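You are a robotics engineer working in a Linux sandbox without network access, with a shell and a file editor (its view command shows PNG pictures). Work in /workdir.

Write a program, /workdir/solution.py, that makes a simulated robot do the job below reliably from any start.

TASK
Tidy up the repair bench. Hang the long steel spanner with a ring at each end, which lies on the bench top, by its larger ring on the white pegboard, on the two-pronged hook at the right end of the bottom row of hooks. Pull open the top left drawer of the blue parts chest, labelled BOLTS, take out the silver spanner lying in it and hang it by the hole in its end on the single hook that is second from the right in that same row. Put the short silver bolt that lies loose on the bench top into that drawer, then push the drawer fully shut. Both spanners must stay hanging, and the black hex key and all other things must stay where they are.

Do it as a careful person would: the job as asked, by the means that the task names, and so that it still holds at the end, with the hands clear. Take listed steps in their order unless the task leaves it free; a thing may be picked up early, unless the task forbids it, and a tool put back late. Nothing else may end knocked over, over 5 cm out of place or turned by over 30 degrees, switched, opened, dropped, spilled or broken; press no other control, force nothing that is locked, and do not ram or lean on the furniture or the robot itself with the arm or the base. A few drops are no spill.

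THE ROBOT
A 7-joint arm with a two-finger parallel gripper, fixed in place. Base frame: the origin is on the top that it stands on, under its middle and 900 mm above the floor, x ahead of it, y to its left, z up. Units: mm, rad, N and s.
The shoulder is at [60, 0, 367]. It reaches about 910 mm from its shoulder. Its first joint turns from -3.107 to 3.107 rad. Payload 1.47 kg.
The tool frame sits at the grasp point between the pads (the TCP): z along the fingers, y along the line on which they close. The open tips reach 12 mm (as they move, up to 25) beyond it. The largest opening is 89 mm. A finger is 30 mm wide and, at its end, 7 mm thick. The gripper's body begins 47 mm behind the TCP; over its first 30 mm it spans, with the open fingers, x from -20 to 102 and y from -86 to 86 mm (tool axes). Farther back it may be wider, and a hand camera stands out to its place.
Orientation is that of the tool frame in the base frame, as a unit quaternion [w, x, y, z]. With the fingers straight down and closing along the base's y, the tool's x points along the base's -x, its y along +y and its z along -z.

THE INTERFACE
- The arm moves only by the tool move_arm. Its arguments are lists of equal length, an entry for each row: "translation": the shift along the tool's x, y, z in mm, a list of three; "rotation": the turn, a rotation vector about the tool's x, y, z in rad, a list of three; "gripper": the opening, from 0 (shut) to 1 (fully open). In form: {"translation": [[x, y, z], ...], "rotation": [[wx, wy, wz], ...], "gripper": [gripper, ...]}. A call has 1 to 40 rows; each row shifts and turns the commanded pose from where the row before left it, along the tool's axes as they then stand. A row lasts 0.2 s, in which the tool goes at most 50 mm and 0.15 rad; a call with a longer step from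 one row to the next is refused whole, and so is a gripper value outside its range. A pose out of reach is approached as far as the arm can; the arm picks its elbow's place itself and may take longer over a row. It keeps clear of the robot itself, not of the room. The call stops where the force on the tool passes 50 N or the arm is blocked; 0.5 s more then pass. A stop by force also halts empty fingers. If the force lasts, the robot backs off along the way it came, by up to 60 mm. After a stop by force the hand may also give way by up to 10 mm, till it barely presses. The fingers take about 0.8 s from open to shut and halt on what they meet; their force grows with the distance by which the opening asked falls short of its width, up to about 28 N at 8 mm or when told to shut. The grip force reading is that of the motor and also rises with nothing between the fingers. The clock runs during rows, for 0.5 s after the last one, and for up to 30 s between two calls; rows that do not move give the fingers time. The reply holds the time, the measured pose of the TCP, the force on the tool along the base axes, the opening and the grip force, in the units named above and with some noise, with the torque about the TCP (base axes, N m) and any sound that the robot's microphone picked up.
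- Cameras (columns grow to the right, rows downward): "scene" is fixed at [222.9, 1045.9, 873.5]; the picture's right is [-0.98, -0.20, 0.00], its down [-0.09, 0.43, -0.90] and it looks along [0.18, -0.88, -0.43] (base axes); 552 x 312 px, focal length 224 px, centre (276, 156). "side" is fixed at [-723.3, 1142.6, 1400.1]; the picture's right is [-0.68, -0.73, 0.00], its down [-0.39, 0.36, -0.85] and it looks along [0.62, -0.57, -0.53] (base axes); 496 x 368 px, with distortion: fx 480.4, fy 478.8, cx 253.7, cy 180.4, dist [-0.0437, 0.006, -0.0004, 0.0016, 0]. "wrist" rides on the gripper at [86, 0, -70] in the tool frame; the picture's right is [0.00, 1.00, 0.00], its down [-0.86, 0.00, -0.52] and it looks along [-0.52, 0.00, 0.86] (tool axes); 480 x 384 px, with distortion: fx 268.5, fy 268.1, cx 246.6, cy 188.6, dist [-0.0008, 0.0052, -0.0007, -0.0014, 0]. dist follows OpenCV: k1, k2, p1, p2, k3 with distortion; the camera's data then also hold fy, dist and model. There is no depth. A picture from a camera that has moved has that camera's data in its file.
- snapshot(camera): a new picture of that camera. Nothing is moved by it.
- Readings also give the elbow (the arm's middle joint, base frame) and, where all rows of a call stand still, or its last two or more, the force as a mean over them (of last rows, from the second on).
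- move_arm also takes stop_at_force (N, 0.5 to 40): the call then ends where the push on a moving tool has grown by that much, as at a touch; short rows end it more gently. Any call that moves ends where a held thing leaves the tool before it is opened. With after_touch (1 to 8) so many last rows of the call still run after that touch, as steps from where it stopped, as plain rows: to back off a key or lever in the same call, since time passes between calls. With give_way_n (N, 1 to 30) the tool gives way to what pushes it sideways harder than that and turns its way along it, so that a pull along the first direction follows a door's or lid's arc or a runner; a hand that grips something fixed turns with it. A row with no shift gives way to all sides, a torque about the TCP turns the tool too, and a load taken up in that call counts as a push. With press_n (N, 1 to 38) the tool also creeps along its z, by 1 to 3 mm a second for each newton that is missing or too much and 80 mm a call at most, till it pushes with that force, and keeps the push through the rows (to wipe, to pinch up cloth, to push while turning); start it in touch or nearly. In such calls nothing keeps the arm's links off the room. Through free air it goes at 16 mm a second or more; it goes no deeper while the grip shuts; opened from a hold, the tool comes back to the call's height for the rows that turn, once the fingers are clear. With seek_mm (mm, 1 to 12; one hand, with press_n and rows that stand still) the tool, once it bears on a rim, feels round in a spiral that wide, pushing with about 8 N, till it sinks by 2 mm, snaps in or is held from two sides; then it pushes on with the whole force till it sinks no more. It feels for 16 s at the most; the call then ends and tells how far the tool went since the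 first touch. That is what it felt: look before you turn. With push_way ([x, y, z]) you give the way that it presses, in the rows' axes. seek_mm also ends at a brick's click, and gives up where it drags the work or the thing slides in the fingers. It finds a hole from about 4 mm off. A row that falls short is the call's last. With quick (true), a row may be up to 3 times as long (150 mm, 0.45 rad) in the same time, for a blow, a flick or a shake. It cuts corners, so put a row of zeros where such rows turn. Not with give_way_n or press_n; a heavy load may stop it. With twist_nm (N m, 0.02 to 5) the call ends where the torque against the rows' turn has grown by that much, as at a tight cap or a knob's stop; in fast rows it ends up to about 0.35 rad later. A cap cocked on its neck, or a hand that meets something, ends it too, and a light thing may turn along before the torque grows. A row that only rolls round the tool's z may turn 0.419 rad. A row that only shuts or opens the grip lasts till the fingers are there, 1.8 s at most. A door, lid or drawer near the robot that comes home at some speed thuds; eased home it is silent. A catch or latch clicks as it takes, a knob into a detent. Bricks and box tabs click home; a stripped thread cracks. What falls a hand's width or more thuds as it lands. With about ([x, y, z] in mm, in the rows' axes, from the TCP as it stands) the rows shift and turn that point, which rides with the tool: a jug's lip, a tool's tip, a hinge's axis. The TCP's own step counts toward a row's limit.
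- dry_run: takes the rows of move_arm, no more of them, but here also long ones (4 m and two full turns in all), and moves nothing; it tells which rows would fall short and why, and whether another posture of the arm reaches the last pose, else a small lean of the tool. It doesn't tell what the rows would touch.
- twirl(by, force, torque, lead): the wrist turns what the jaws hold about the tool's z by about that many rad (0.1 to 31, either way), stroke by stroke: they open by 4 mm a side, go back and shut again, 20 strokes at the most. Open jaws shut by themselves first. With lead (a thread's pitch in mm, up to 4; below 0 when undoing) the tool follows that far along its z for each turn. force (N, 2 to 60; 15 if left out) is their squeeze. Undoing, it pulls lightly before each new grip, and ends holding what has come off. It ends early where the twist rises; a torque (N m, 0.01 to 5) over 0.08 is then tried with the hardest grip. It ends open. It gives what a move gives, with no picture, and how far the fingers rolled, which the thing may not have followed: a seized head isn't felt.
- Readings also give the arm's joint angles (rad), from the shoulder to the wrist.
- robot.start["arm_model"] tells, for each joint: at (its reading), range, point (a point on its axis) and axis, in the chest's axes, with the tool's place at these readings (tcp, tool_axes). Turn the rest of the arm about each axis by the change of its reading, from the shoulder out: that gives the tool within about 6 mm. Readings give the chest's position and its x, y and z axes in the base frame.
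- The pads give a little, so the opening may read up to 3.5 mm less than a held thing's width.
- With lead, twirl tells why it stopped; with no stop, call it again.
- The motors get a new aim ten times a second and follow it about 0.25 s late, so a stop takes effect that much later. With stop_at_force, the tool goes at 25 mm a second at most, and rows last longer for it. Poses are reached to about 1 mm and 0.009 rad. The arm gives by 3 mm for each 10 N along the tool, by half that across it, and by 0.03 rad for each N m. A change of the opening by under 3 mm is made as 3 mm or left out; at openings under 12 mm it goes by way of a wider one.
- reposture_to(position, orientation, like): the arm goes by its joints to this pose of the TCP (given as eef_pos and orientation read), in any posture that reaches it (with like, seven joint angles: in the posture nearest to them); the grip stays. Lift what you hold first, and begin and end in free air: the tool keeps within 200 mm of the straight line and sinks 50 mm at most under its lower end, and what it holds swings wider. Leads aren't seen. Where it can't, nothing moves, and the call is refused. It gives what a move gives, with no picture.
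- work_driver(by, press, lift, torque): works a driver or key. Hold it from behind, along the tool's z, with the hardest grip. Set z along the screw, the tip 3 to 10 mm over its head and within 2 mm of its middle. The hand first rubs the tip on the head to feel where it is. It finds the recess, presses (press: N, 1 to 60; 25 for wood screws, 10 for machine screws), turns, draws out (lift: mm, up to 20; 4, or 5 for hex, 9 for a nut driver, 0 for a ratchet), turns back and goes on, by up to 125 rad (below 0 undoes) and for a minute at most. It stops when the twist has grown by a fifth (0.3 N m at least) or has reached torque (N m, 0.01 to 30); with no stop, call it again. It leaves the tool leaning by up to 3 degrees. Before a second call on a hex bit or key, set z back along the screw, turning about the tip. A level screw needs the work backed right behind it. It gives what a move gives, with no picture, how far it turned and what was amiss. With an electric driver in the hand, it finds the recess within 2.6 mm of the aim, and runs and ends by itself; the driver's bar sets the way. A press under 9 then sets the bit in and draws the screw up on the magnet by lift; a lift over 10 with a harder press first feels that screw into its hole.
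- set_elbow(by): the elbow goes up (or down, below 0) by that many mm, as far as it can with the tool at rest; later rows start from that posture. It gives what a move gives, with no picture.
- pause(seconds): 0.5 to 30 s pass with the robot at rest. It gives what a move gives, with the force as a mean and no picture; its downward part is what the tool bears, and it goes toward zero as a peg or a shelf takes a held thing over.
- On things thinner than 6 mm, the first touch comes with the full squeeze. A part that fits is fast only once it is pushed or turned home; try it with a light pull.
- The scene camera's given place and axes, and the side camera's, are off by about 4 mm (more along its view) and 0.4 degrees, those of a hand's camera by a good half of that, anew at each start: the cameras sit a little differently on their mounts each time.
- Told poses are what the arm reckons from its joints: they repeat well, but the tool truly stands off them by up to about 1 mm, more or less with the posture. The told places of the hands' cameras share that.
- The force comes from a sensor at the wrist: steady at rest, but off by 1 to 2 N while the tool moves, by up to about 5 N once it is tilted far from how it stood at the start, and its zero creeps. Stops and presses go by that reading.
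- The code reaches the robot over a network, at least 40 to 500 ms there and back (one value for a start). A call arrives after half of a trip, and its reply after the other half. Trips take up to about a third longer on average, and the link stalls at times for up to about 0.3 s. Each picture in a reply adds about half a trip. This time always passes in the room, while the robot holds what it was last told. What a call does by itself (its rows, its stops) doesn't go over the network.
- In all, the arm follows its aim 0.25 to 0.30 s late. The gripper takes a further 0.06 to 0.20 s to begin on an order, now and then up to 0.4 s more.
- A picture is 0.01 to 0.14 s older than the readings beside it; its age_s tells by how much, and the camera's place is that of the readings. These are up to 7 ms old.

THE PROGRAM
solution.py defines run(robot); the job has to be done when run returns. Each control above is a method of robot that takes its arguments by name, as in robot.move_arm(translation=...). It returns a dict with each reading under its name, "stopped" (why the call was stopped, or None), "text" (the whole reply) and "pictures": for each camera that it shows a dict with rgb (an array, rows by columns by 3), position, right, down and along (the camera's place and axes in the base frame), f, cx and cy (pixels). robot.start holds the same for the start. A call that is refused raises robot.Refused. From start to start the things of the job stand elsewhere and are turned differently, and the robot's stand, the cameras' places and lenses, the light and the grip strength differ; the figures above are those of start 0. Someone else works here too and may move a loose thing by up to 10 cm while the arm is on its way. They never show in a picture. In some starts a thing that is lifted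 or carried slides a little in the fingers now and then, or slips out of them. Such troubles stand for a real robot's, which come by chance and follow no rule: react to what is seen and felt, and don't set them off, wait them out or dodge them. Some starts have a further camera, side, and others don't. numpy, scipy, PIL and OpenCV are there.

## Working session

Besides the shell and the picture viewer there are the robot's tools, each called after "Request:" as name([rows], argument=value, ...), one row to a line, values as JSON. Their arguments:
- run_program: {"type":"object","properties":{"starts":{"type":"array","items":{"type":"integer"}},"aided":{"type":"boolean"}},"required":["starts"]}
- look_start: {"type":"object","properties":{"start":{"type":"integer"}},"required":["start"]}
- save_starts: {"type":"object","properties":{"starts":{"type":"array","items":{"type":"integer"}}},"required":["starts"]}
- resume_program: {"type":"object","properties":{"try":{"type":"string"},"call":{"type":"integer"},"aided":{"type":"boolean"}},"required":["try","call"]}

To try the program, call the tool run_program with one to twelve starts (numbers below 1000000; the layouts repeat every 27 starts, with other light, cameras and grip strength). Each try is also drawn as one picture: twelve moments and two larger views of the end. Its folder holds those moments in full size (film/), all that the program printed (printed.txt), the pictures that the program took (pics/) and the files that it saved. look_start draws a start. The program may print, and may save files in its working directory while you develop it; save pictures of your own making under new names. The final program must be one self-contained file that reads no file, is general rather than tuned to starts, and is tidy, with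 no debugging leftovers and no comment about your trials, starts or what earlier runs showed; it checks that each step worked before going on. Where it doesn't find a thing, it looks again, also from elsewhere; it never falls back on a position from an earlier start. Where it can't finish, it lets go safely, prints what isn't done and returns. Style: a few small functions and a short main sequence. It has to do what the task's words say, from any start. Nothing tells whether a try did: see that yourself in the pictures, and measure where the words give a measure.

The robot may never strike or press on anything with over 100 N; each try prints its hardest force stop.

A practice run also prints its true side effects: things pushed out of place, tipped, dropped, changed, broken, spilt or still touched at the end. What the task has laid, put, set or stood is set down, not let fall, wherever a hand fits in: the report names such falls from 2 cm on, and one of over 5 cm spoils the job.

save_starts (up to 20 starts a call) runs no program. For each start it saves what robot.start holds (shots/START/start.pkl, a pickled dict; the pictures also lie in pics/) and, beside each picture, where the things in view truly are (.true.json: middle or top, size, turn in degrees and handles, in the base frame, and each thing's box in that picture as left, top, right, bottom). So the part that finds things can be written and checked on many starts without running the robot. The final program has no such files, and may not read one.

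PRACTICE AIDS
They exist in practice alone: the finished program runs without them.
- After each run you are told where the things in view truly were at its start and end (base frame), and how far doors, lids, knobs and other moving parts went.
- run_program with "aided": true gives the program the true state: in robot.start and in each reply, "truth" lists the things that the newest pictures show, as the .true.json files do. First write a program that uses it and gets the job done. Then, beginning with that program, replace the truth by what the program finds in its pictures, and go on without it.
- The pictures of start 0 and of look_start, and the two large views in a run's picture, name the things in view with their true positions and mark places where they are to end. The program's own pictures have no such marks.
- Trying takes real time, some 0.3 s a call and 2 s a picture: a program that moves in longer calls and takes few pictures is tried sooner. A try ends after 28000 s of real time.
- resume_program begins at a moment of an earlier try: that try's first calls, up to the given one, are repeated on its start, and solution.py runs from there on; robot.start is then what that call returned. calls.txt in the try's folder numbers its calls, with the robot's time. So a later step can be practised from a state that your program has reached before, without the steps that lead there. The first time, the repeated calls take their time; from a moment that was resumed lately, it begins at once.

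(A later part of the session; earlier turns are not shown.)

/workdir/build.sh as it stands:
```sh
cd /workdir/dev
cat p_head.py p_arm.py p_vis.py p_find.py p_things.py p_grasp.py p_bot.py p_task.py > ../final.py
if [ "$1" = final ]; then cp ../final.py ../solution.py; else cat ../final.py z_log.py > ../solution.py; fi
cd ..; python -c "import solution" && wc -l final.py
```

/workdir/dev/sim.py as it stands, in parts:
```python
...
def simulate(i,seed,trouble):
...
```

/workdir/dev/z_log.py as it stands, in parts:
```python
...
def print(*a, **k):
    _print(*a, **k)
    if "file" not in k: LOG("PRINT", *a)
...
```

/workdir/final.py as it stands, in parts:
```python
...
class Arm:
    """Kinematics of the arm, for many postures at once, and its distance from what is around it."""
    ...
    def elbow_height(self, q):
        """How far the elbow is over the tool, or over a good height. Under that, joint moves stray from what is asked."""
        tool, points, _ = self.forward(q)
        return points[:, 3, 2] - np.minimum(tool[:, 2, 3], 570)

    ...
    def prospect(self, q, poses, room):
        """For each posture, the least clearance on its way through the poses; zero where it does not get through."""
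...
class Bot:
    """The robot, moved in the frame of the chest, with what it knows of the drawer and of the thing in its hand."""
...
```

```bash
cd /workdir && cat dev/p_task.py
```

```text
# ---------------------------------------------------------------- finding, taking and setting down

# Places to look from: the point looked at, the camera's distance, and the surface that is searched.
OVER_BENCH = [((-113, -150, 0), 480, BENCH_TOP), ((-60, -260, 0), 380, BENCH_TOP), ((-60, -70, 0), 380, BENCH_TOP),
              ((-400, -130, 0), 480, BENCH_TOP), ((220, -170, 0), 420, BENCH_TOP)]
OVER_CHEST = [((150, 50, 358), 300, CHEST_TOP)]
OVER_DRAWER = [((104, -75, 278), 260, DRAWER_FLOOR), ((104, -45, 278), 290, DRAWER_FLOOR)]


def look_at(bot, point, distance):
    """Bring the hand's camera over a point, with the fingers out of its way."""
    tools = [frame(point, 0.36 * way - UP, way) for way in map(heading, np.radians(range(0, 360, 45)))]
    bot.travel([[moved(tool, -tool[:3, :3] @ ((86, 0, -70) + distance * unit((-0.38, 0, 0.92))))] for tool in tools])
    if not bot.thing and bot.opening < 80:
        bot.grip(89)


def find_bench(bot):
    """Set the robot's frame to that of the parts chest."""
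    pictures = list(bot.robot.start["pictures"].values())

    def fit(origin, spread, trials):
        bot.origin, score = refine([View(picture, np.eye(4)) for picture in pictures], chest_outline, origin, spread, trials)
        return score > 0.22

    for _ in range(3):
        if fit(locate_bench(pictures), (150, 45, 0, 0, 0, 0.13), 8000):
            bot.go(moved(bot.pose, IN * min(0, -60 - bot.pose[1, 3])))
            look_at(bot, *OVER_BENCH[0][:2])
            pictures.append(bot.picture())
            if fit(bot.origin, (25, 25, 0, 0, 0, 0.07), 3000):
                return
        else:
            bot.move(moved(bot.pose, 30 * bot.pose[:3, 0]), force=5)
            pictures.append(bot.picture())
    raise Failed("the bench and the parts chest were not found")


def search(bot, thing, lookouts, misses=()):
    """Where the thing lies, and a view of it; `misses` are poses at which a closer look did not show it."""
    for point, distance, surface in lookouts:
        with contextlib.suppress(Failed):
            look_at(bot, point, distance)
        view = bot.view()
        for rough, likeness in candidates(view, thing, surface, 4):
            if surface is BENCH_TOP and (likeness < 0.8 or box_distance(place(rough, thing.middle), ROOM[1:3]) < -25):
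                continue
            for pose, score in either_way(view, thing, rough, 7):
                if score - 0.15 * sum(apart(pose, miss) < 15 for miss in misses) > 0.45:
                    return pose, view
    raise Failed(f"the {thing.name} was not found")


def head_for(bot, grips):
    """Bring the hand over the best of the grips that the arm can carry out, and return that one."""
    grips = sorted(grips, key=lambda grip: -grip.merit)
    return grips[bot.travel([[backed(g.tool, 130), g.tool, *g.onward] for g in grips], [3 * g.merit for g in grips])]


def see_again(bot, thing, pose, near):
    pose, score = fit_thing(bot.view(), thing, pose, near)
    if score < 0.35:
        raise Failed(f"the {thing.name} does not show where it was")
    return pose


def straddle(bot, thing, pose, grip):
    """Bring the open fingers down beside the thing, looking on the way."""
    offset = np.linalg.inv(pose) @ grip.tool
    seen, score = either_way(bot.view(), thing, pose, 6)[0]
    if score < 0.5 or seen[:3, 0] @ pose[:3, 0] < 0:
        raise Failed(f"the {thing.name} does not lie as it seemed to")
    bot.way_out = [backed(seen @ offset, 130)]
    bot.grip(grip.opening)
    bot.go(backed(seen @ offset, 110), backed(seen @ offset, 35), step=15, force=8)
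    tool = (seen if grip.stroke else see_again(bot, thing, seen, 4)) @ offset
    if bot.touch(tool, tool[:3, 2], 4) < -4:
        raise Failed(f"a finger landed on something beside the {thing.name}")
    bot.move(moved(bot.pose, 0.9 * UP))


def close_on(bot, thing, width, held):
    opening = bot.asked
    bot.grip(0)
    if abs(bot.opening - width) > 4.5:
        bot.grip(opening)
        raise Failed(f"the fingers missed the {thing.name}")
    bot.thing, bot.held, bot.taken = thing, held, held


def plan_grips(bot, thing, pose, view, tried):
    """The ways to take the thing, best far from the tool poses `tried`, and the edge to which they lead a spanner."""
    cluttered, boxes = clutter(view, thing, pose), bot.boxes[1:] if pose[2, 3] < CHEST[2] else ROOM[2:]
    grips = drawer_grips(thing, pose) if in_drawer(pose) else open_grips(thing, pose, cluttered, bot.origin, boxes)
    grips = [grip._replace(merit=grip.merit - sum(max(0, 30 - np.linalg.norm((grip.tool - tool)[:2, 3])) for tool in tried))
             for grip in grips]
    if thing is BOLT:
        return grips, None
    edge = free_edge(thing, pose, cluttered, bot.origin)
    return [grip._replace(onward=grip.onward or way_to_edge(thing, np.linalg.inv(grip.tool) @ pose, grip.tool, edge))
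            for grip in grips], edge


def pick_up(bot, thing, lookouts):
    """Find the thing and take it by its sides; a bolt in the drawer is left there. Return the edge for a spanner."""
    misses, tried = [], []
    for _ in range(8):
        pose, view = search(bot, thing, lookouts, misses)
        if in_drawer(pose) and thing is BOLT:
            return None
        grips, edge = plan_grips(bot, thing, pose, view, tried)
        try:
            grip = head_for(bot, grips)
            tried.append(grip.tool)
            straddle(bot, thing, pose, grip)
        except Failed as trouble:
            print(f"Trouble: {trouble}")
            misses.append(pose)
        else:
            if not grip.stroke:
                close_on(bot, thing, grip.width, np.linalg.inv(grip.tool) @ pose)
                return edge
            bot.move(*sweep(bot.pose, grip), force=10, opening=grip.width)
            bot.way_out = [backed(bot.pose, 130)]
            bot.grip(bot.opening + 5)
        bot.back_out()
    raise Failed(f"the {thing.name} could not be taken")


def let_down(bot, tool):
    """Lower what the hand holds till it rests, at about that tool pose, and let it go."""
    if bot.touch(tool, tool[:3, 2], 4) < -30:
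        raise Failed(f"the {bot.thing.name} met something on its way down")
    bot.release(bot.opening + 12)


def lay_at_edge(bot, edge):
    """Lay the spanner down with its ring end standing out over the edge, and return its pose."""
    path, bot.way_out = way_to_edge(bot.thing, bot.held, bot.pose, edge), []
    bot.go(*path, step=25)
    tool = moved(path[-1], -7 * UP)
    pose, bot.way_out = tool @ bot.held, [backed(tool, 40), moved(backed(tool, 40), edge.away)]
    let_down(bot, tool)
    return pose


def take_deeply(bot, thing, pose, edge, wanted):
    """Take the end that stands out over the edge with the whole pads, leaning about as `wanted`."""
    leans = wanted + np.array([0, 0.1, -0.1, 0.2, 0.4])
    lean = leans[bot.travel([deep_grip(pose, edge, lean) for lean in leans], -300 * np.abs(leans - wanted))]
    away, above, *_ = deep_grip(pose, edge, lean)
    bot.way_out = [above, away]
    bot.go(above, step=25, opening=thing.width + 14)
    pose = see_again(bot, thing, pose, 5)
    *_, near, tool = deep_grip(pose, edge, lean)
    if bot.move(near, step=15, force=8):
        bot.move(tool, step=3, force=4)
    close_on(bot, thing, thing.width, np.linalg.inv(bot.pose) @ pose)
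    bot.back_out(gently=False)


def set_down(bot, spots, boxes):
    """Lay what the hand holds at one of the spots (a point and a yaw)."""
    grips = [Grip(0, bot.thing.lying(*spot) @ np.linalg.inv(bot.held), round(bot.opening) + 12) for spot in spots]
    tool = head_for(bot, roomy(grips, boxes, 3, 12)).tool
    bot.way_out = [backed(tool, 130)]
    let_down(bot, tool)
    bot.back_out()


# ---------------------------------------------------------------- hanging

def upright(position, pitch=0, swing=0, tilt=0):
    """A spanner with its ring at the top. The ring's axis is raised by `pitch`; the shank is swung to the right round
    that axis and then lowered by `tilt`."""
    pose = frame(position, UP * np.sin(pitch) - IN * np.cos(pitch), UP)
    pose[:3, :3] = pose[:3, :3] @ Rotation.from_euler("ZY", (swing, -tilt)).as_matrix()
    return pose


def threading(hook, bend, side, swing, tilt):
    """The poses that take a ring down over the tip of the prong on that side, round its bend and along it."""
    bend, steep, swing = bend + 1.25 * side * hook.spread * RIGHT, np.arctan2(TIP[2], -TIP[1]), side * swing
    return [upright(bend + 1.7 * TIP, steep, swing, tilt), upright(bend + 0.35 * TIP, steep, swing, tilt),
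            upright(bend + (0, 0.7, 1.2), 0.6, swing), upright(bend + 5 * PRONG, 0.3, swing),
            upright(bend + 6 * PRONG, 0.25), upright(bend + hook.depth * PRONG, 0.06)]


def stations(hook, side, swing, aside):
    """A pose low in front of the pegboard, then the poses from which the hook is looked at on both sides of the ring."""
    middle = upright(hook.bend + TIP - 55 * IN, 0, side * swing)
    return [upright(hook.bend - (side * aside, 120, 240), 1.1, side * swing)] + [
        middle @ moved(np.eye(4), (15, way * (50 + hook.spread), 0)) for way in (side, -side)]


def carrying(bot, poses, step):
    """The tool poses that take the held spanner through the poses, in steps of `step` mm at its ring."""
    poses = [bot.pose @ bot.held, *poses]
    return [pose @ np.linalg.inv(bot.held) for a, b in zip(poses, poses[1:]) for pose in between(a, b, step, step / 70)]


def see_hold(bot):
    """See how the spanner sits in the fingers, in which it may have slid or tipped; return that view."""
    picture, fits = bot.picture(), []
    along = bot.taken[0, 3] * RIGHT
    pieces, between_pads = bot.thing.pieces + along, bot.taken @ moved(np.eye(4), -along)
    for sunk, tipped, doubt in ((1, 0.03, 0), (12, 0.03, 0.05), (1, 0.9, 0.1)):
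        pose, score = refine([View(picture, bot.tool)], lambda *_: pieces[pieces[:, 0, 0] > 16], between_pads,
                             (10, 1.5, sunk, 0.04, tipped, 0.04))
        fits.append((score - doubt, pose @ moved(np.eye(4), along)))
    score, held = max(fits, key=lambda fit: fit[0])
    if score < 0.35:
        raise Failed(f"the {bot.thing.name} does not show in the fingers as it should")
    bot.held = held
    return View(picture, bot.origin)


def see_hook(views, hook, bend, near):
    spread = (near, near, min(near, 6), 0, 0, 0.02)
    pose, score = refine(views, functools.partial(hook_outline, hook=hook), moved(np.eye(4), bend), spread, 3000)
    if score < 0.33:
        raise Failed("the hook does not show")
    return pose[:3, 3]


def aim_at_hook(bot, hook):
    """Look at the hook and the held ring from both sides, then from over the tip; return the ring's way onto the hook."""
    side = np.sign(np.linalg.inv(bot.origin)[0, 3] - hook.bend[0])
    ways = sorted(itertools.product((0, 0.5, 0.95, -0.5), hook.tilts, (0, 150)), key=lambda way: abs(way[0]) + 10 * way[1])
    options = [stations(hook, side, swing, aside) + threading(hook, hook.bend, side, swing, tilt) for swing, tilt, aside in ways]
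    *way, aside = ways[bot.travel(options @ np.linalg.inv(bot.held), [-10 * abs(way[0]) - 100 * way[1] for way in ways])]
    views = []
    for station in stations(hook, side, way[0], aside)[1:]:
        bot.go(station @ np.linalg.inv(bot.held), step=20)
        views.append(see_hold(bot))
    bend = see_hook(views, hook, hook.bend, 14)
    over = threading(hook, bend, side, *way)[0]
    bot.way_out = carrying(bot, [moved(over, -40 * IN)], 8)[::-1]
    bot.go(*carrying(bot, [moved(over, -40 * IN), over], 8))
    views.append(see_hold(bot))
    return threading(hook, see_hook(views, hook, bend, 3), side, *way)


def lower_onto_hook(bot, thing, path):
    """Thread the ring on, lower it till the hook bears it, and let it go."""
    bot.way_out = path[::-1] + bot.way_out
    if not bot.move(*path, force=4) or apart(bot.pose, path[-1]) > 4:
        raise Failed(f"the {thing.name} caught on the hook")
    if bot.move(moved(bot.pose, -UP * (thing.hole + 4)), step=1, force=3):
        raise Failed(f"the hook does not bear the {thing.name}")
    bot.release(36)


def hangs(bot, thing, ring, tool):
    """Whether the spanner shows, from one of a few places in front of that tool pose, on the prong that has `ring`."""
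    for side in (0, 40, -40):
        bot.go(moved(tool, (side, -110, 0)), opening=89)
        expected = upright(ring - UP * (thing.hole - 2))
        if refine([bot.view()], lambda *_: thing.pieces, expected, (6, 6, 30, 0.25, 0.1, 0.1), 3000)[1] > 0.35:
            return True
    return False


def hang(bot, thing, hook, lookouts):
    """Hang a spanner by its ring. For a far hook it is taken with the hand leaning back, which gains reach."""
    if not bot.thing:
        far = np.linalg.norm(place(bot.origin, hook.bend) - bot.arm.points[0]) > 680
        edge = pick_up(bot, thing, lookouts)
        take_deeply(bot, thing, lay_at_edge(bot, edge), edge, -0.62 if far else -0.42)
    poses = aim_at_hook(bot, hook)
    path = carrying(bot, poses, 2)
    try:
        lower_onto_hook(bot, thing, path)
    except Failed as trouble:
        if bot.thing:
            raise
        print(f"Trouble: {trouble}")
    bot.way_out = [moved(bot.pose, -60 * IN)]
    bot.back_out()
    if not hangs(bot, thing, poses[-1][:3, 3], path[-1]):
        raise Failed(f"the {thing.name} does not show on its hook")


# ---------------------------------------------------------------- the drawer

def knob_grip(out):
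    """The tool pose that holds the knob, slantwise from above, when the drawer is so far out."""
    return frame(KNOB + (0, -8.5 - out, 6), IN * np.sin(0.7) - UP * np.cos(0.7), -IN)


def see_drawer(bot):
    """See how far the drawer is out. While it is shut, the chest's corner shows and gives the chest's place closely."""
    start = bot.pose
    for side, near in ((0, 20), (-40, 20), (40, 20), (0, TRAVEL)):
        bot.go(moved(start, side * RIGHT), opening=89)
        picture = bot.picture()
        if bot.drawer < 10:
            origin, score = refine([View(picture, np.eye(4))], corner_outline, bot.origin, (12, 12, 3, 0, 0, 0.03), 3000)
            if score < 0.45:
                continue
            bot.origin = origin
        pose, score = refine([View(picture, bot.origin)], drawer_outline, moved(np.eye(4), -bot.drawer * IN), (3, near, 0, 0, 0, 0))
        if score > 0.3 and -4 < -pose[1, 3] < TRAVEL + 8:
            bot.drawer = -pose[1, 3]
            return
    raise Failed("the drawer's front does not show")


def slide_drawer(bot, goal):
    """Take the knob, and pull or push the drawer to the end of its travel."""
    bot.travel([[backed(knob_grip(bot.drawer), 100), knob_grip(bot.drawer), knob_grip(goal), backed(knob_grip(goal), 100)]],
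               boxes=ROOM)
    see_drawer(bot)
    grip, way = knob_grip(bot.drawer), -IN if goal else IN
    bot.go(backed(grip, 35), opening=45)
    bot.way_out = [backed(grip, 100)]
    bot.move(grip, step=10, force=8)
    bot.grip(0)
    end, home = moved(bot.pose, (bot.drawer - goal) * IN), False
    for beyond, step, force in ((-8, 15, 38), (14, 2, 12), (14, 2, 25), (14, 2, 38)):
        if abs(bot.opening - KNOB_WIDTH) < 4 and not home:
            stopped = not bot.move(moved(end, beyond * way), step=step, force=force)
            bot.drawer = goal + (end - bot.pose)[1, 3]
            home = stopped and (bot.pose - end)[:3, 3] @ way > -3
    bot.way_out = [backed(bot.pose, 100)]
    bot.grip(45)
    bot.back_out()
    see_drawer(bot)
    if not home or abs(bot.drawer - goal) > 5:
        raise Failed(f"the drawer is {bot.drawer:.0f} mm out")


def stow_bolt(bot):
    if not bot.thing:
        pick_up(bot, BOLT, OVER_BENCH + OVER_DRAWER + OVER_CHEST)
    if bot.thing:
        points = DRAWER_MOUTH + np.outer((0, -12, 12), IN)
        set_down(bot, itertools.product(points, np.radians(range(0, 360, 30))), DRAWER_WALLS)
    search(bot, BOLT, OVER_DRAWER)


# ---------------------------------------------------------------- the job

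def put_aside(bot):
    """Lay what the hand holds on the widest bare patch of the bench."""
    look_at(bot, *OVER_BENCH[0][:2])
    view, xs, ys = bot.view(), np.arange(-400, 200, 4.0), np.arange(-380, 60, 4.0)
    rgb = flat_map(view, cv2.GaussianBlur(view.rgb, (0, 0), 1), 0, xs, ys)
    tint, points = rgb / (rgb.sum(-1, keepdims=True) + 30), np.dstack(np.meshgrid(xs, ys, [0]))
    wood = np.abs(tint - np.median(tint[tint[..., 0] > 0.4], axis=0)).sum(-1) < 0.1
    free = ndimage.distance_transform_edt(np.pad(wood & (box_distance(points + KNOB * UP, bot.boxes) > 0), 1))[1:-1, 1:-1]
    point = points.reshape(-1, 3)[free.argmax()]
    set_down(bot, [(point, yaw) for yaw in np.radians(range(0, 360, 30))], bot.boxes[1:])


def recover(bot, afresh):
    """Get back to free air, without the thing if that holds the hand back; to begin `afresh`, also empty the hand."""
    with contextlib.suppress(Failed, bot.robot.Refused):
        try:
            bot.back_out()
        except Failed:
            bot.release(bot.opening + 12)
            bot.way_out = [backed(bot.pose, 100)]
            bot.back_out()
        if afresh and bot.thing:
            put_aside(bot)


def persist(bot, step):
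    """Try a step several times, now and then with a new grip; tell whether it worked."""
    for attempt in range(1, 10):
        try:
            step()
            return True
        except (Failed, bot.robot.Refused) as trouble:
            print(f"Trouble: {trouble}")
        recover(bot, afresh=attempt % 3 == 0)
    return False


def run(robot):
    bot = Bot(robot)
    steps = {"find the bench": lambda: find_bench(bot),
             "hang the ring spanner": lambda: hang(bot, RING_SPANNER, DOUBLE_HOOK, OVER_BENCH + OVER_CHEST),
             "open the drawer": lambda: slide_drawer(bot, TRAVEL),
             "hang the silver spanner": lambda: hang(bot, SILVER_SPANNER, SINGLE_HOOK, OVER_DRAWER + OVER_CHEST + OVER_BENCH),
             "put the bolt into the drawer": lambda: stow_bolt(bot),
             "shut the drawer": lambda: slide_drawer(bot, 0)}
    for number, step in enumerate(steps.values()):
        if not persist(bot, step):
            print("Not done: " + "; ".join(list(steps)[number:]))
            return
    print("The bench is tidy.")
```

```bash
cd /workdir && cat dev/sim.py dev/sims.sh dev/simdbg.py dev/z_log.py dev/rep.py dev/t_holds.py
```

```text
"""kinematic stand-in for the robot: sim.py first last [seed] [trouble]"""
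import sys,time,types,traceback; sys.path.insert(0,'/workdir'); sys.path.insert(0,'/workdir/dev')
import final as F
from final import *
from util import start
np.set_printoptions(precision=2,suppress=True,linewidth=200)
SIL={2:(71,-158,206),4:(72,-177,124),9:(70,-157,6),12:(63,-186,194),13:(64,-211,184),15:(98,-179,244),17:(67,-199,-28),18:(69,-214,-3),20:(46,-177,58),21:(71,-178,-51),26:(71,-180,-119)}
class Refused(Exception): pass
class Fake:
    Refused=Refused
    def __init__(s,i,seed,trouble):
        s.start,B,th=start(i); s.C=moved(B,B[:3,:3]@(-37,-140.4,0)); s.arm=Arm(s.start); s.arm.low[[3,5]]=0.3,-1.6
        s.q=np.array(s.start['joint angles']); s.op=89.; s.held=None; s.rng=np.random.default_rng(seed*100+i); s.trouble=trouble
        s.T=s.arm.forward(s.q[None])[0][0]; s.notes=[]; s.low=(99,''); s.n=s.nr=0; s.t=0
        s.world={}
        for thing,name,nom in ((RING_SPANNER,'19 mm ring spanner',(-45,-220,90)),(BOLT,'axle bolt',(-160,-290,0))):
            t=th.get(name); p,yaw=(place(np.linalg.inv(s.C),t['centre']),np.radians(t['yaw'])-yaw_of(s.C)) if t else (np.r_[nom[:2],0],np.radians(nom[2]))
            if thing is RING_SPANNER and trouble and s.rng.random()<.5: yaw+=np.pi
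            s.world[thing]=thing.lying(p*(1,1,0),yaw)
            if trouble: s.scatter(thing,100)
        u,n,yaw=SIL.get(i%27,(68,-206,0)); s.world[SILVER_SPANNER]=SILVER_SPANNER.lying(np.array([u+37,n+140.4,278]),np.radians(yaw))
        if trouble>1: s.in_drawer()
    def in_drawer(s):
        while 1:
            P=SILVER_SPANNER.lying(np.array([104+s.rng.normal(0,15),-55+s.rng.normal(0,20),278]),s.rng.uniform(0,6.28))
            if box_distance(place(P,SILVER_SPANNER.loops[0]),DRAWER_WALLS).min()>0: s.world[SILVER_SPANNER]=P; return
    def scatter(s,thing,d):
        P=s.world[thing]
        while 1:
            Q=thing.lying(thing.under(P,-thing.middle[0])*(1,1,0)+heading(s.rng.uniform(0,7))*d*s.rng.random()**.5,yaw_of(P)+s.rng.normal(0,.4))
            X=place(Q,thing.loops[0])
            if box_distance(X,ROOM[1:3]).min()>5 and box_distance(place(s.C,X),STAND).min()>5 and X[:,1].min()>-395: s.world[thing]=Q; return
    def reply(s,stopped=None):
        s.n+=1
        return dict(eef_pos=s.T[:3,3].copy(),orientation=np.roll(Rotation.from_matrix(s.T[:3,:3]).as_quat(),1),opening=s.op,stopped=stopped,**{'joint angles':s.q.copy()})
    def check(s,q):
        f=sys._getframe(2); names=[]
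        while f and len(names)<4: names.append(f.f_code.co_name); f=f.f_back
        boxes=ROOM if 'slide_drawer' in names else s.bot.boxes
        c=s.arm.clearance(q,(np.linalg.inv(s.C),boxes),HAND_BALLS[:3]); k=c.argmin()
        if c[k]<s.low[0] and s.n>1:
            cen,rad=s.arm.balls(q[[k]],HAND_BALLS[:3]); what='self'
            for j,b in list(enumerate(boxes))+[('stand',0)]:
                d=box_distance(cen[0,5:],STAND)-rad[5:]+15 if j=='stand' else box_distance(place(np.linalg.inv(s.C),cen[0,7:]),[b])-rad[7:]
                if d.min()<c[k]+.01: what=f'box {j} ball {d.argmin()+(5 if j=="stand" else 7)}'
            s.low=(round(c[k]),what,'<'.join(names))
    def snapshot(s,camera): return dict(pictures=dict(wrist=s.start['pictures']['wrist']))
    def move_arm(s,translation,rotation,gripper,stop_at_force=None):
        stopped=None; qs=[]
        for k,(t,w,g) in enumerate(zip(translation,rotation,gripper)):
            if (stop_at_force==3 and k>=5) or (stop_at_force==12 and k>=4): stopped='touch'; break
            T=posed(s.T,np.r_[t,w][None])[0]; q,good=s.arm.inverse(T,s.q[None],8); s.q=q[0]; qs.append(s.q); s.t+=.2
            s.T=T if good[0] else s.arm.forward(q)[0][0]
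            if not good[0] and apart(s.T,T)>3: s.notes.append('short %s'%s.q); break
        s.t+=.7; s.check(np.array(qs)); P=np.linalg.inv(s.C)@s.T
        if s.held:
            s.world[s.held[0]]=P@s.held[1]
            if g>0:
                thing=s.held[0]; s.held=None; s.op=g*89
            elif s.trouble and s.n-s.held[2]<1.5 and s.rng.random()<.3:
                thing=s.held[0]; s.world[thing]=s.held[3]; s.held=None; s.op=0; stopped='slip'
                s.in_drawer() if in_drawer(s.world[thing]) else s.scatter(thing,30)
        elif g==0:
            s.op=17.6 if abs(P[2,3]-304)<3 and P[1,2]>.6 and abs(P[0,3]-104)<2 and abs(P[0,2])<.01 else 0
            for thing,Q in s.world.items():
                if np.linalg.norm(place(Q,thing.middle)-P[:3,3])<60 and not s.op:
                    s.held=thing,np.linalg.inv(P)@Q,s.n,Q; s.op=thing.width if abs(P[:3,1]@Q[:3,0])<.5 else 37
        else: s.op=g*89
        return s.reply(stopped)
    def reposture_to(s,position,orientation,like):
        T=np.eye(4); T[:3]=np.c_[Rotation.from_quat(np.roll(orientation,-1)).as_matrix(),position]
        q=s.arm.inverse(T,np.array([like])+s.rng.normal(0,.04,7),10)[0]; e=s.arm.forward(q)[1][0,3,2]-min(T[2,3],570); s.nr+=1; s.t+=2
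        if e<-30: s.notes.append('low elbow %.0f'%e)
        s.check(np.linspace(s.q,q[0],8)); s.q,s.T=q[0],T
        return s.reply()
def fake_map(R,xs,ys):
    P=np.dstack(np.meshgrid(xs,ys,[0])); free=(box_distance(place(R.C,P),STAND)>20)&(box_distance(P,[((-240,-130,-1),(-150,-60,1)),((50,-340,-1),(250,-290,1))])>0)
    for Q in R.world.values():
        if Q[2,3]<20: free&=np.linalg.norm(P-Q[:3,3],axis=-1)>30
    return np.where(free[...,None],(200.,150,70),(50.,50,50))
def fake_clutter(R,thing):
    def f(ground,xs,ys):
        P=place(ground,np.dstack(np.meshgrid(xs,ys,[0]))); bad=(box_distance(place(R.C,P),STAND)<3)|(box_distance(P,[((-240,-130,-1),(-150,-60,1)),((50,-340,-1),(250,-290,1))])<0)
        for t,Q in R.world.items():
            if t is not thing and Q[2,3]<20: bad|=np.linalg.norm(P-place(Q,t.middle),axis=-1)<15
        return bad.mean()
    return f
class V:
    rgb=np.zeros((4,4,3))
    def sample(s,im,p): return np.zeros(p.shape[:2])
def simulate(i,seed,trouble):
    R=Fake(i,seed,trouble); said=[]
    F.refine=lambda views,outline,pose,spread,trials=0:(pose,1.)
    F.locate_bench=lambda p:R.C; F.View=lambda *a:V(); F.clutter=lambda v,thing,pose:fake_clutter(R,thing); F.flat_map=lambda v,im,h,xs,ys:fake_map(R,xs,ys)
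    F.either_way=lambda v,thing,pose,near:[(pose,1.)]
    def candidates(view,thing,surface,count):
        P=R.world[thing]; cam=place(np.linalg.inv(R.T)@R.C,place(P,thing.middle))-(86,0,-70)
        return [(P,1.2)] if abs(P[2,3]-thing.rest-surface[0][2])<3 and unit(cam)@(-.52,0,.86)>.8 else []
    F.candidates=candidates
    def touch(b,pose,way,force): b.move(pose,step=15); return 0
    Bot.touch=touch
    def sweep2(first,stroke):
        P=R.world[SILVER_SPANNER]; mid=SILVER_SPANNER.under(P,-SILVER_SPANNER.middle[0])
        if stroke.opening==stroke.width: mid[1]=-59; yaw=yaw_of(P); R.notes.append('rake')
        else:
            way=stroke.onward[0][:3,0]*np.sign(stroke.onward[0][:3,0]@P[:3,0]); yaw=np.arctan2(np.sign(way[1])*np.sin(.8),np.sign(way[0])*np.cos(.8)); mid=DRAWER_MOUTH+(0,4,0)
        R.world[SILVER_SPANNER]=SILVER_SPANNER.lying(mid,yaw)
        return sweep(first,stroke)
    F.sweep=sweep2
    def init(b,r): R.bot=b; INIT(b,r)
    Bot.__init__=init
    def say(t):
        e=sys.exc_info()[2]; where='<'.join(f.name for f in traceback.extract_tb(e)[::-1][:4]) if e else ''
        if 'slipped' not in t: said.append(t.replace('Trouble: ','')+(' @'+where if where else ''))
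    F.print=say
    t=time.process_time(); F.run(R)
    out=[f'{k}x{len(list(g))}' for k,g in itertools.groupby(said[:-1]+R.notes)]
    print(i,seed,'base',np.linalg.inv(R.C)[:2,3].round().tolist(),'OK' if 'tidy' in said[-1] else said[-1],f'calls {R.n} rep {R.nr} t {R.t:.0f} cpu {time.process_time()-t:.0f} clr',R.low,*out,flush=True)
    return R
INIT=Bot.__init__
if __name__=='__main__':
    import os
    if 'LEAN' in os.environ: F.LEAN[:]=eval(os.environ['LEAN'])
    for i in eval(sys.argv[1]): simulate(i,int(sys.argv[2]),int(sys.argv[3]))
export OMP_NUM_THREADS=1 OPENBLAS_NUM_THREADS=1; cd /workdir
timeout 570 python dev/sim.py "list($1)[0::2]" $2 $3 > /tmp/s0.txt 2>&1 &
timeout 570 python dev/sim.py "list($1)[1::2]" $2 $3 > /tmp/s1.txt 2>&1; wait
cat /tmp/s0.txt /tmp/s1.txt | sed 's/<<lambda>//g; s/; put the bolt.*drawer calls/ calls/; s/\.0//g' | sort -n | cut -c1-${4:-260}
import sys; sys.path.insert(0,'/workdir/dev')
from sim import *
r0=Arm.route
def route(s,a,b,room,hand):
    t=time.process_time(); p=r0(s,a,b,room,hand)
    if p is None: print('   no route',sys._getframe(2).f_code.co_name,a,b,s.safety(np.array([a,b]),room,hand).round().tolist())
    return p
Arm.route=route
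f0=Bot.follow
def follow(s,path,last):
    r=f0(s,path,last)
    if not r: print('   follow failed',sys._getframe(2).f_code.co_name,len(path),s.joints,path[-1])
    return r
Bot.follow=follow
for i in eval(sys.argv[1]): simulate(i,int(sys.argv[2]),int(sys.argv[3]))


# ======== development only
import pickle, sys, time
np.set_printoptions(precision=1, suppress=True, linewidth=200)
_S = {"views": [], "fits": [], "calls": [], "holds": []}
def LOG(*a):
    with open("dbg.txt", "a") as f: print(*a, file=f)
def _who(d=2):
    f = sys._getframe(d); names = []
    while f and len(names) < 3:
        if f.f_code.co_name not in ("w", "<lambda>", "persist", "run", "_run", "<listcomp>", "picture", "view", "fit_thing", "either_way", "_see_hold"): names.append(f.f_code.co_name)
        f = f.f_back
    return "<".join(names[:2])
def _pp(T): return f"{T[:3,3]} yaw {np.degrees(yaw_of(T)):.1f}"
_refine = refine
def refine(views, outline, pose, spread, trials=1500):
    P, s = _refine(views, outline, pose, spread, trials)
    D = np.linalg.inv(pose) @ P
    LOG(f"   FIT#{len(_S['fits'])}", _who(), f"score {s:.2f}", "at", _pp(P), "d", D[:3, 3], np.degrees(Rotation.from_matrix(D[:3, :3]).as_rotvec()))
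    _S["fits"].append((_who(), s, [(np.uint8(v.rgb), v.project(place(P, outline(v, pose)))) for v in views[-3:]]))
    return P, s
_cand = candidates
def candidates(view, thing, surface, count):
    c = _cand(view, thing, surface, count)
    LOG("   CAND", thing.name, *[f"| {_pp(p)} {s:.2f}" for p, s in c[:3]])
    return c
class _R:
    def __init__(s, r): s.r, s.start, s.Refused, s.n, s.bot = r, r.start, r.Refused, 0, None
    def __getattr__(s, name):
        def w(**k):
            try: r = getattr(s.r, name)(**k)
            except s.Refused as e:
                LOG("REFUSED", name, str(e)[:150], np.round(k.get("like", 0), 2).tolist()); raise
            s.n += 1; b = s.bot
            if name == "snapshot":
                _S["views"].append((s.n, _who(), b.origin, b.tool, b.lens, r))
                for t in r.get("truth", []):
                    if t["name"] in ("19 mm ring spanner", "spanner", "axle bolt"):
                        LOG("     truth", t["name"], place(np.linalg.inv(b.origin), t["centre"]), round(t["yaw"] - np.degrees(yaw_of(b.origin))), t.get("tilt"))
                return r
            _S['calls'].append((s.n, name, _who(), k, {a: v for a, v in r.items() if a not in ('pictures', 'truth')}, b.origin, b.drawer, b.thing and b.thing.name, b.held))
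            extra = [f"{a}: {str(v)[:90]}" for a, v in r.items() if "reach" in a or "sound" in a or "heard" in a]
            q = np.round(r["joint angles"], 1).tolist()
            LOG(s.n, f"{r['time_s']:.0f}s", _who(), len(k["translation"]) if name == "move_arm" else "R", place(np.linalg.inv(b.origin), r["eef_pos"]),
                "F", b.origin[:3, :3].T @ r["contact_force"], "op", r["opening"], r["finger_force"], q if name != "move_arm" else "", (r["stopped"] or "")[:75], *extra)
            return r
        return w
_see_hold = see_hold
def see_hold(bot):
    v = _see_hold(bot); r = _S["views"][-1][5]
    t = [t for t in r.get("truth", []) if t["name"] == {"ring spanner": "19 mm ring spanner", "silver spanner": "spanner"}[bot.thing.name]]
    mid = place(bot.tool @ bot.held, bot.thing.middle)
    LOG("   HOLD ring in tool", bot.held[:3, 3], "pitch %.1f" % np.degrees(np.arcsin(bot.held[2, 0])), *[f"true-believed (tool) {bot.tool[:3, :3].T @ (x['centre'] - mid)}" for x in t])
    return v
_init = Bot.__init__
def _i(self, robot):
    robot.bot = self; _init(self, robot)
Bot.__init__ = _i
_print = print
def print(*a, **k):
    _print(*a, **k)
    if "file" not in k: LOG("PRINT", *a)
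_run = run
def run(robot):
    r = _R(robot)
    try: _run(r)
    finally:
        pickle.dump(_S, open("log.pkl", "wb")); LOG("cpu", time.process_time())
"""short report of a run: rep.py 010_start0 [all]"""
import sys,re,glob
for run in sorted(glob.glob('/workdir/runs/'+sys.argv[1])):
    print('==',run.split('/')[-1]); L=open(run+'/dbg.txt').read().splitlines(); n='0'; out=[]
    for l in L:
        m=re.match(r'(\d+) \d+s',l)
        if m: n=m.group(1)
        m=re.match(r'\s+FIT#(\d+) (\w+)<\S* score (\S+)',l)
        if m: out.append(f"{ {'__init__':'i','fit':'B','search':'S','straddle':'s','see_hold':'h','see_hook':'K','hangs':'H','see_drawer':'D'}.get(m.group(2),m.group(2))}{m.group(3).replace('0.','.')}")
        if l.startswith(('PRINT','REFUSED')): out.append(f'\n  [{n}] {l[:110]}\n ')
        if 'reach' in l or ('stopped' in l and 'as much as was asked' not in l and 'force on the tool changed' not in l): out.append('\n  '+l[:230]+'\n ')
    print(' ',*out,L[-1])
import sys,glob,pickle,numpy as np
from scipy.spatial.transform import Rotation
np.set_printoptions(precision=1,suppress=True,linewidth=200)
NAMES={"ring spanner": "19 mm ring spanner", "silver spanner": "spanner","bolt":"axle bolt"}
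for run in sorted(sum((glob.glob('/workdir/runs/'+a) for a in sys.argv[1:]),[])):
    try: S=pickle.load(open(run+'/log.pkl','rb'))
    except Exception as e: continue
    print('==',run.split('/')[-1])
    ev=[(c[0],'c',c) for c in S['calls']]+[(v[0],'v',v) for v in S['views']]
    ev.sort(key=lambda e:e[0]); last={}; prev=None; thing=None
    for n,k,e in ev:
        if k=='v':
            r=e[5]; tool=e[3]
            for t in r.get('truth',[]): last[t['name']]=t
            if thing and 'see_hold' in e[1] or thing and 'aim' in e[1]:
                t=last.get(NAMES[thing]); 
                if t: print('    view',n,thing,'true middle in tool',tool[:3,:3].T@(np.array(t['centre'])-tool[:3,3]),'g in tool',-tool[2,:3])
        else:
            if len(e)<9: continue
            r=e[4]; R=Rotation.from_quat(np.roll(r['orientation'],-1)).as_matrix()
            if e[7] and not thing and prev is not None:
                t=last.get(NAMES[e[7]]); 
                if t: print('  take',n,e[7],'true middle in tool',prev[0].T@(np.array(t['centre'])-prev[1]),'t',prev[2],'grip',prev[3])
            thing=e[7]
            if 'left the tool' in (r['stopped'] or ''): print('  DROP',n,e[2],'t',r['time_s'],'g in tool',-R[2])
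            prev=R,np.array(r['eef_pos']),r['time_s'],r['finger_force']
```

```bash
cd /workdir && sh build.sh && time timeout 500 python dev/simdbg.py '[0]' 0 0 2>&1 | tail -60 | cut -c1-220
```

```text
1243 final.py
0 0 base [419.0, -230.0] OK calls 176 rep 31 t 375 cpu 98 clr (11, 'box 3 ball 13', 'move<go<back_out<travel') the arm found no way @travel<aim_at_hook<hang<<lambda>x3
real	1m40.132s
user	1m37.879s
sys	0m0.778s
```

```bash
cd /workdir && cat > dev/simdbg2.py <<'E'
import sys; sys.path.insert(0,'/workdir/dev')
from sim import *
p0=Arm.postures; cnt=[0,0]
def postures(s,poses,now,room,hand):
    r=p0(s,poses,now,room,hand); cnt[0]+=1; cnt[1]+=len(r)>0
    return r
Arm.postures=postures
t0=Bot.travel
def travel(s,options,*a,**k):
    cnt[:]=0,0; who=sys._getframe(1).f_code.co_name
    try:
        n=t0(s,options,*a,**k); 
        if who in('aim_at_hook','take_deeply'): print('  ',who,'->',n,cnt,s.thing and s.thing.name, None if not s.thing else (s.held[:3,3], np.degrees(np.arcsin(s.held[2,0]))))
        return n
    except Failed as e:
        print('  ',who,'FAILED',cnt,s.thing and s.thing.name,None if not s.thing else (s.held[:3,3], np.degrees(np.arcsin(s.held[2,0])))); raise
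Bot.travel=travel
for i in eval(sys.argv[1]): simulate(i,int(sys.argv[2]),int(sys.argv[3]))
E
export OMP_NUM_THREADS=1 OPENBLAS_NUM_THREADS=1; (timeout 500 python dev/simdbg2.py '[0]' 0 0 > /tmp/a.txt 2>&1 &  timeout 500 python dev/simdbg2.py '[3]' 0 0 > /tmp/b.txt 2>&1; wait); cat /tmp/a.txt /tmp/b.txt | cut -c1-220; cat dev/t_lean.py
```

```text
   take_deeply -> 0 [5, 5] None None
   aim_at_hook -> 1 [10, 10] ring spanner (array([34.7 , -0.  , 22.49]), np.float64(24.064227395494555))
   take_deeply -> 0 [5, 5] None None
   aim_at_hook FAILED [80, 40] silver spanner (array([30.93, -0.  , 29.08]), np.float64(35.52338329811105))
   aim_at_hook FAILED [80, 40] silver spanner (array([30.93, -0.  , 29.08]), np.float64(35.52338329811105))
   aim_at_hook FAILED [80, 40] silver spanner (array([30.93, -0.  , 29.08]), np.float64(35.52338329811105))
   take_deeply -> 0 [5, 5] None None
   aim_at_hook -> 3 [20, 10] silver spanner (array([30.93, -0.  , 29.08]), np.float64(35.523383298111035))
0 0 base [419.0, -230.0] OK calls 176 rep 31 t 375 cpu 95 clr (11, 'box 3 ball 13', 'move<go<back_out<travel') the arm found no way @travel<travel<aim_at_hook<hangx3
   take_deeply -> 0 [5, 5] None None
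   aim_at_hook -> 1 [10, 10] ring spanner (array([34.7 ,  0.  , 22.49]), np.float64(24.06422739549458))
   take_deeply -> 0 [5, 5] None None
   aim_at_hook FAILED [76, 40] silver spanner (array([30.93, -0.  , 29.08]), np.float64(35.52338329811106))
   aim_at_hook FAILED [76, 40] silver spanner (array([30.93, -0.  , 29.08]), np.float64(35.52338329811106))
   aim_at_hook FAILED [76, 40] silver spanner (array([30.93, -0.  , 29.08]), np.float64(35.52338329811106))
   take_deeply -> 0 [5, 5] None None
   aim_at_hook -> 3 [19, 10] silver spanner (array([30.93,  0.  , 29.08]), np.float64(35.523383298111106))
3 0 base [419.0, -231.0] OK calls 178 rep 45 t 371 cpu 95 clr (18, 'box 3 ball 17', 'move<take_deeply<hang<<lambda>') the arm found no way @travel<travel<aim_at_hook<hangx3
import sys,time; sys.path.insert(0,'/workdir'); sys.path.insert(0,'/workdir/dev')
from final import *
from util import start
for i in eval(sys.argv[1]):
    st,B,th=start(i); C=moved(B,B[:3,:3]@(-37,-140.4,0)); arm=Arm(st); q=np.array(st['joint angles']); room=(np.linalg.inv(C),ROOM)
    for thing,hook in ((RING_SPANNER,DOUBLE_HOOK),(SILVER_SPANNER,SINGLE_HOOK)):
        side=np.sign(room[0][0,3]-hook.bend[0]); line=[]
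        for lean in eval(sys.argv[2]):
            l=np.radians(lean); tool=backed(frame(np.array([-DEEP_HOLD,0,0.]),-UP*np.cos(l)-RIGHT*np.sin(l),RIGHT),7); out=[]
            for swing in (0,.5,.95,1.3,-.5):
                best='.'
                for k,tilt in enumerate(hook.tilts):
                    poses=C@np.array(stations(hook,side,swing,0)[1:]+threading(hook,hook.bend,side,swing,tilt))@tool
                    r=arm.postures(poses,q,room,HAND_BALLS)
                    if r:
                        best='%d:%d'%(k,max(arm.prospect(np.array([x[1] for x in r]),poses,room))); break
                out.append(best)
            line.append(f'{lean}: '+' '.join(out))
        print(i,room[0][:2,3].round(),thing.name[:4],' | '.join(line),flush=True)
```

```bash
cd /workdir && cat > dev/simdbg3.py <<'E'
import sys; sys.path.insert(0,'/workdir/dev')
from sim import *
f0=Bot.follow
def follow(s,path,last):
    fr=sys._getframe(1); L=fr.f_locals; who=sys._getframe(2).f_code.co_name
    q0=s.joints
    r=f0(s,path,last)
    if who=='aim_at_hook':
        o=L['options'][L['number']]
        print(who,L['number'],len(path),r,'goal',path[-1],s.arm.prospect(path[-1][None],o,L['ahead']),'got',s.joints,s.arm.prospect(s.joints[None],o,L['ahead']),'elbow',s.arm.elbow_height(path[-1][None]), [(round(g[0]),g[1]) for g in L['goals'][:12]])
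    return r
Bot.follow=follow
for i in eval(sys.argv[1]): simulate(i,int(sys.argv[2]),int(sys.argv[3]))
E
export OMP_NUM_THREADS=1 OPENBLAS_NUM_THREADS=1; (timeout 500 python dev/simdbg3.py '[0]' 0 0 > /tmp/a.txt 2>&1 &  timeout 500 python dev/simdbg3.py '[3]' 0 0 > /tmp/b.txt 2>&1; wait); cat /tmp/a.txt /tmp/b.txt | cut -c1-320
```

```text
aim_at_hook 1 2 True goal [ 1.5   0.06 -0.65  1.79 -0.86  1.45  1.82] [41.88] got [ 1.55  0.06 -0.7   1.79 -0.86  1.44  1.82] [41.88] elbow [187.38] [(-36, 1), (-36, 1), (-36, 1), (-36, 0), (-36, 0), (-37, 0), (-39, 3), (-39, 3), (-39, 3), (-41, 2), (-42, 2), (-42, 2)]
aim_at_hook 2 2 True goal [ 1.7   0.2  -0.96  1.82 -1.    1.04  1.45] [37.69] got [ 1.65  0.19 -0.9   1.82 -1.01  1.05  1.46] [0.] elbow [178.31] [(8, 2), (8, 2), (7, 2), (4, 6), (4, 6), (4, 6), (4, 3), (4, 3), (4, 3), (1, 7), (1, 7), (1, 7)]
aim_at_hook 2 2 True goal [ 1.68  0.19 -0.94  1.82 -1.    1.04  1.45] [37.69] got [ 1.65  0.19 -0.9   1.82 -1.01  1.05  1.46] [0.] elbow [178.53] [(20, 2), (20, 2), (20, 2), (11, 3), (11, 3), (11, 3), (9, 6), (9, 6), (9, 6), (8, 10), (8, 10), (8, 10)]
aim_at_hook 2 2 True goal [ 1.7   0.2  -0.96  1.82 -0.99  1.04  1.45] [37.69] got [ 1.65  0.19 -0.9   1.82 -1.01  1.05  1.46] [0.] elbow [178.29] [(20, 2), (20, 2), (20, 2), (11, 3), (11, 3), (11, 3), (9, 6), (9, 6), (9, 6), (8, 10), (8, 10), (8, 10)]
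aim_at_hook 2 2 True goal [ 1.61  0.18 -0.86  1.81 -1.02  1.06  1.46] [37.69] got [ 1.65  0.19 -0.9   1.82 -1.01  1.05  1.46] [0.] elbow [179.19] [(20, 2), (20, 2), (20, 2), (11, 3), (11, 3), (11, 3), (9, 6), (9, 6), (9, 6), (8, 10), (8, 10), (8, 10)]
aim_at_hook 2 2 True goal [ 1.62  0.18 -0.87  1.81 -1.02  1.06  1.46] [37.69] got [ 1.65  0.19 -0.9   1.82 -1.01  1.05  1.46] [0.] elbow [179.17] [(20, 2), (20, 2), (20, 2), (11, 3), (11, 3), (11, 3), (9, 6), (9, 6), (9, 6), (8, 10), (8, 10), (8, 10)]
aim_at_hook 2 2 True goal [ 1.62  0.18 -0.87  1.81 -1.02  1.05  1.46] [37.69] got [ 1.65  0.19 -0.9   1.82 -1.01  1.05  1.46] [0.] elbow [179.13] [(20, 2), (20, 2), (20, 2), (11, 3), (11, 3), (11, 3), (9, 6), (9, 6), (9, 6), (8, 10), (8, 10), (8, 10)]
aim_at_hook 2 2 True goal [ 1.61  0.18 -0.86  1.81 -1.02  1.06  1.46] [37.69] got [ 1.65  0.19 -0.9   1.82 -1.01  1.05  1.46] [0.] elbow [179.19] [(20, 2), (20, 2), (20, 2), (11, 3), (11, 3), (11, 3), (9, 6), (9, 6), (9, 6), (8, 10), (8, 10), (8, 10)]
aim_at_hook 2 2 True goal [ 1.63  0.18 -0.88  1.82 -1.02  1.05  1.46] [37.69] got [ 1.65  0.19 -0.9   1.82 -1.01  1.05  1.46] [0.] elbow [179.05] [(20, 2), (20, 2), (20, 2), (11, 3), (11, 3), (11, 3), (9, 6), (9, 6), (9, 6), (8, 10), (8, 10), (8, 10)]
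aim_at_hook 2 2 True goal [ 1.63  0.18 -0.88  1.82 -1.02  1.05  1.46] [37.69] got [ 1.65  0.19 -0.9   1.82 -1.01  1.05  1.46] [0.] elbow [179.07] [(20, 2), (20, 2), (20, 2), (11, 3), (11, 3), (11, 3), (9, 6), (9, 6), (9, 6), (8, 10), (8, 10), (8, 10)]
aim_at_hook 2 2 True goal [ 1.62  0.18 -0.87  1.81 -1.02  1.05  1.46] [37.69] got [ 1.65  0.19 -0.9   1.82 -1.01  1.05  1.46] [0.] elbow [179.12] [(20, 2), (20, 2), (20, 2), (11, 3), (11, 3), (11, 3), (9, 6), (9, 6), (9, 6), (8, 10), (8, 10), (8, 10)]
aim_at_hook 2 2 True goal [ 1.62  0.18 -0.87  1.81 -1.02  1.05  1.46] [37.69] got [ 1.65  0.19 -0.9   1.82 -1.01  1.05  1.46] [0.] elbow [179.14] [(20, 2), (20, 2), (20, 2), (11, 3), (11, 3), (11, 3), (9, 6), (9, 6), (9, 6), (8, 10), (8, 10), (8, 10)]
aim_at_hook 2 2 True goal [ 1.62  0.18 -0.87  1.81 -1.02  1.05  1.46] [37.69] got [ 1.65  0.19 -0.9   1.82 -1.01  1.05  1.46] [0.] elbow [179.15] [(20, 2), (20, 2), (20, 2), (11, 3), (11, 3), (11, 3), (9, 6), (9, 6), (9, 6), (8, 10), (8, 10), (8, 10)]
aim_at_hook 3 2 True goal [ 1.23  0.84 -0.82  1.01 -0.44  1.06  1.09] [37.69] got [ 1.23  0.84 -0.82  1.01 -0.44  1.06  1.09] [37.69] elbow [66.45] [(-10, 3), (-10, 3), (-10, 3), (-14, 2), (-14, 2), (-14, 2), (-15, 7), (-16, 7), (-16, 7), (-20, 6), (-20, 6), (-20, 6)]
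0 0 base [419.0, -230.0] OK calls 176 rep 31 t 375 cpu 104 clr (11, 'box 3 ball 13', 'move<go<back_out<travel') the arm found no way @travel<aim_at_hook<hang<<lambda>x3
aim_at_hook 1 2 True goal [ 0.86 -0.03 -0.85  1.87 -0.93  1.4   1.8 ] [41.88] got [ 0.9  -0.03 -0.89  1.87 -0.93  1.4   1.81] [41.88] elbow [191.31] [(-38, 1), (-38, 1), (-38, 1), (-39, 0), (-39, 0), (-39, 0), (-42, 3), (-43, 5), (-43, 3), (-43, 5), (-43, 5), (-43, 3)]
aim_at_hook 2 2 True goal [ 0.79  0.1  -0.89  1.89 -1.1   1.01  1.46] [37.69] got [ 0.79  0.1  -0.89  1.89 -1.1   1.    1.46] [0.] elbow [185.24] [(6, 2), (6, 2), (6, 2), (4, 3), (4, 3), (4, 3), (3, 6), (3, 6), (3, 6), (1, 7), (1, 7), (1, 7)]
aim_at_hook 2 2 True goal [ 0.8   0.1  -0.9   1.89 -1.1   1.    1.46] [37.69] got [ 0.79  0.1  -0.89  1.89 -1.1   1.    1.46] [0.] elbow [185.22] [(21, 2), (21, 2), (21, 2), (11, 3), (11, 3), (11, 3), (9, 10), (9, 6), (9, 6), (9, 10), (8, 6), (8, 10)]
aim_at_hook 2 2 True goal [ 0.79  0.1  -0.89  1.89 -1.1   1.01  1.46] [37.69] got [ 0.79  0.1  -0.89  1.89 -1.1   1.    1.46] [0.] elbow [185.24] [(21, 2), (21, 2), (20, 2), (11, 3), (11, 3), (11, 3), (9, 10), (9, 6), (9, 6), (9, 6), (9, 10), (8, 10)]
aim_at_hook 2 2 True goal [ 0.8   0.1  -0.9   1.89 -1.1   1.    1.46] [37.69] got [ 0.79  0.1  -0.89  1.89 -1.1   1.    1.46] [0.] elbow [185.21] [(21, 2), (21, 2), (20, 2), (11, 3), (11, 3), (11, 3), (9, 10), (9, 6), (9, 6), (9, 6), (8, 10), (8, 10)]
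aim_at_hook 2 2 True goal [ 0.81  0.1  -0.91  1.89 -1.1   1.    1.46] [37.69] got [ 0.79  0.1  -0.89  1.89 -1.1   1.    1.46] [0.] elbow [185.18] [(20, 2), (20, 2), (20, 2), (11, 3), (11, 3), (11, 3), (9, 10), (9, 6), (9, 6), (9, 6), (9, 10), (8, 10)]
aim_at_hook 2 2 True goal [ 0.8   0.1  -0.9   1.89 -1.1   1.    1.46] [37.69] got [ 0.79  0.1  -0.89  1.89 -1.1   1.    1.46] [0.] elbow [185.2] [(21, 2), (21, 2), (20, 2), (11, 3), (11, 3), (11, 3), (9, 10), (9, 6), (9, 6), (9, 6), (9, 10), (8, 10)]
aim_at_hook 2 2 True goal [ 0.8   0.1  -0.9   1.89 -1.1   1.    1.46] [37.69] got [ 0.79  0.1  -0.89  1.89 -1.1   1.    1.46] [0.] elbow [185.21] [(21, 2), (21, 2), (20, 2), (11, 3), (11, 3), (11, 3), (9, 10), (9, 6), (9, 6), (9, 6), (8, 10), (8, 10)]
aim_at_hook 2 2 True goal [ 0.79  0.1  -0.88  1.89 -1.1   1.01  1.46] [37.69] got [ 0.79  0.1  -0.89  1.89 -1.1   1.    1.46] [0.] elbow [185.26] [(21, 2), (20, 2), (20, 2), (11, 3), (11, 3), (11, 3), (9, 10), (9, 6), (9, 6), (9, 10), (9, 6), (8, 10)]
aim_at_hook 2 2 True goal [ 0.8   0.1  -0.9   1.89 -1.1   1.    1.46] [37.69] got [ 0.79  0.1  -0.89  1.89 -1.1   1.    1.46] [0.] elbow [185.21] [(21, 2), (21, 2), (21, 2), (11, 3), (11, 3), (11, 3), (9, 10), (9, 6), (9, 6), (9, 6), (8, 10), (8, 10)]
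aim_at_hook 2 2 True goal [ 0.8   0.1  -0.9   1.89 -1.1   1.    1.46] [37.69] got [ 0.79  0.1  -0.89  1.89 -1.1   1.    1.46] [0.] elbow [185.21] [(21, 2), (21, 2), (20, 2), (11, 3), (11, 3), (11, 3), (9, 10), (9, 10), (9, 6), (9, 6), (8, 6), (8, 10)]
aim_at_hook 2 2 True goal [ 0.79  0.1  -0.89  1.89 -1.1   1.01  1.46] [37.69] got [ 0.79  0.1  -0.89  1.89 -1.1   1.    1.46] [0.] elbow [185.24] [(21, 2), (20, 2), (20, 2), (11, 3), (11, 3), (11, 3), (9, 10), (9, 6), (9, 6), (9, 6), (8, 10), (8, 10)]
aim_at_hook 2 2 True goal [ 0.76  0.1  -0.86  1.89 -1.1   1.01  1.46] [37.69] got [ 0.79  0.1  -0.89  1.89 -1.1   1.    1.46] [0.] elbow [185.32] [(20, 2), (20, 2), (20, 2), (11, 3), (11, 3), (11, 3), (9, 10), (9, 6), (9, 6), (9, 10), (9, 6), (9, 10)]
aim_at_hook 3 2 True goal [ 0.46  0.76 -0.87  1.17 -0.46  0.94  1.08] [37.69] got [ 0.44  0.75 -0.83  1.16 -0.5   0.95  1.1 ] [37.69] elbow [85.06] [(-11, 3), (-11, 3), (-11, 3), (-15, 7), (-15, 7), (-16, 2), (-16, 7), (-16, 2), (-16, 2), (-21, 6), (-21, 6), (-21, 6)]
3 0 base [419.0, -231.0] OK calls 178 rep 45 t 371 cpu 104 clr (18, 'box 3 ball 17', 'move<take_deeply<hang<<lambda>') the arm found no way @travel<aim_at_hook<hang<<lambda>x3
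```

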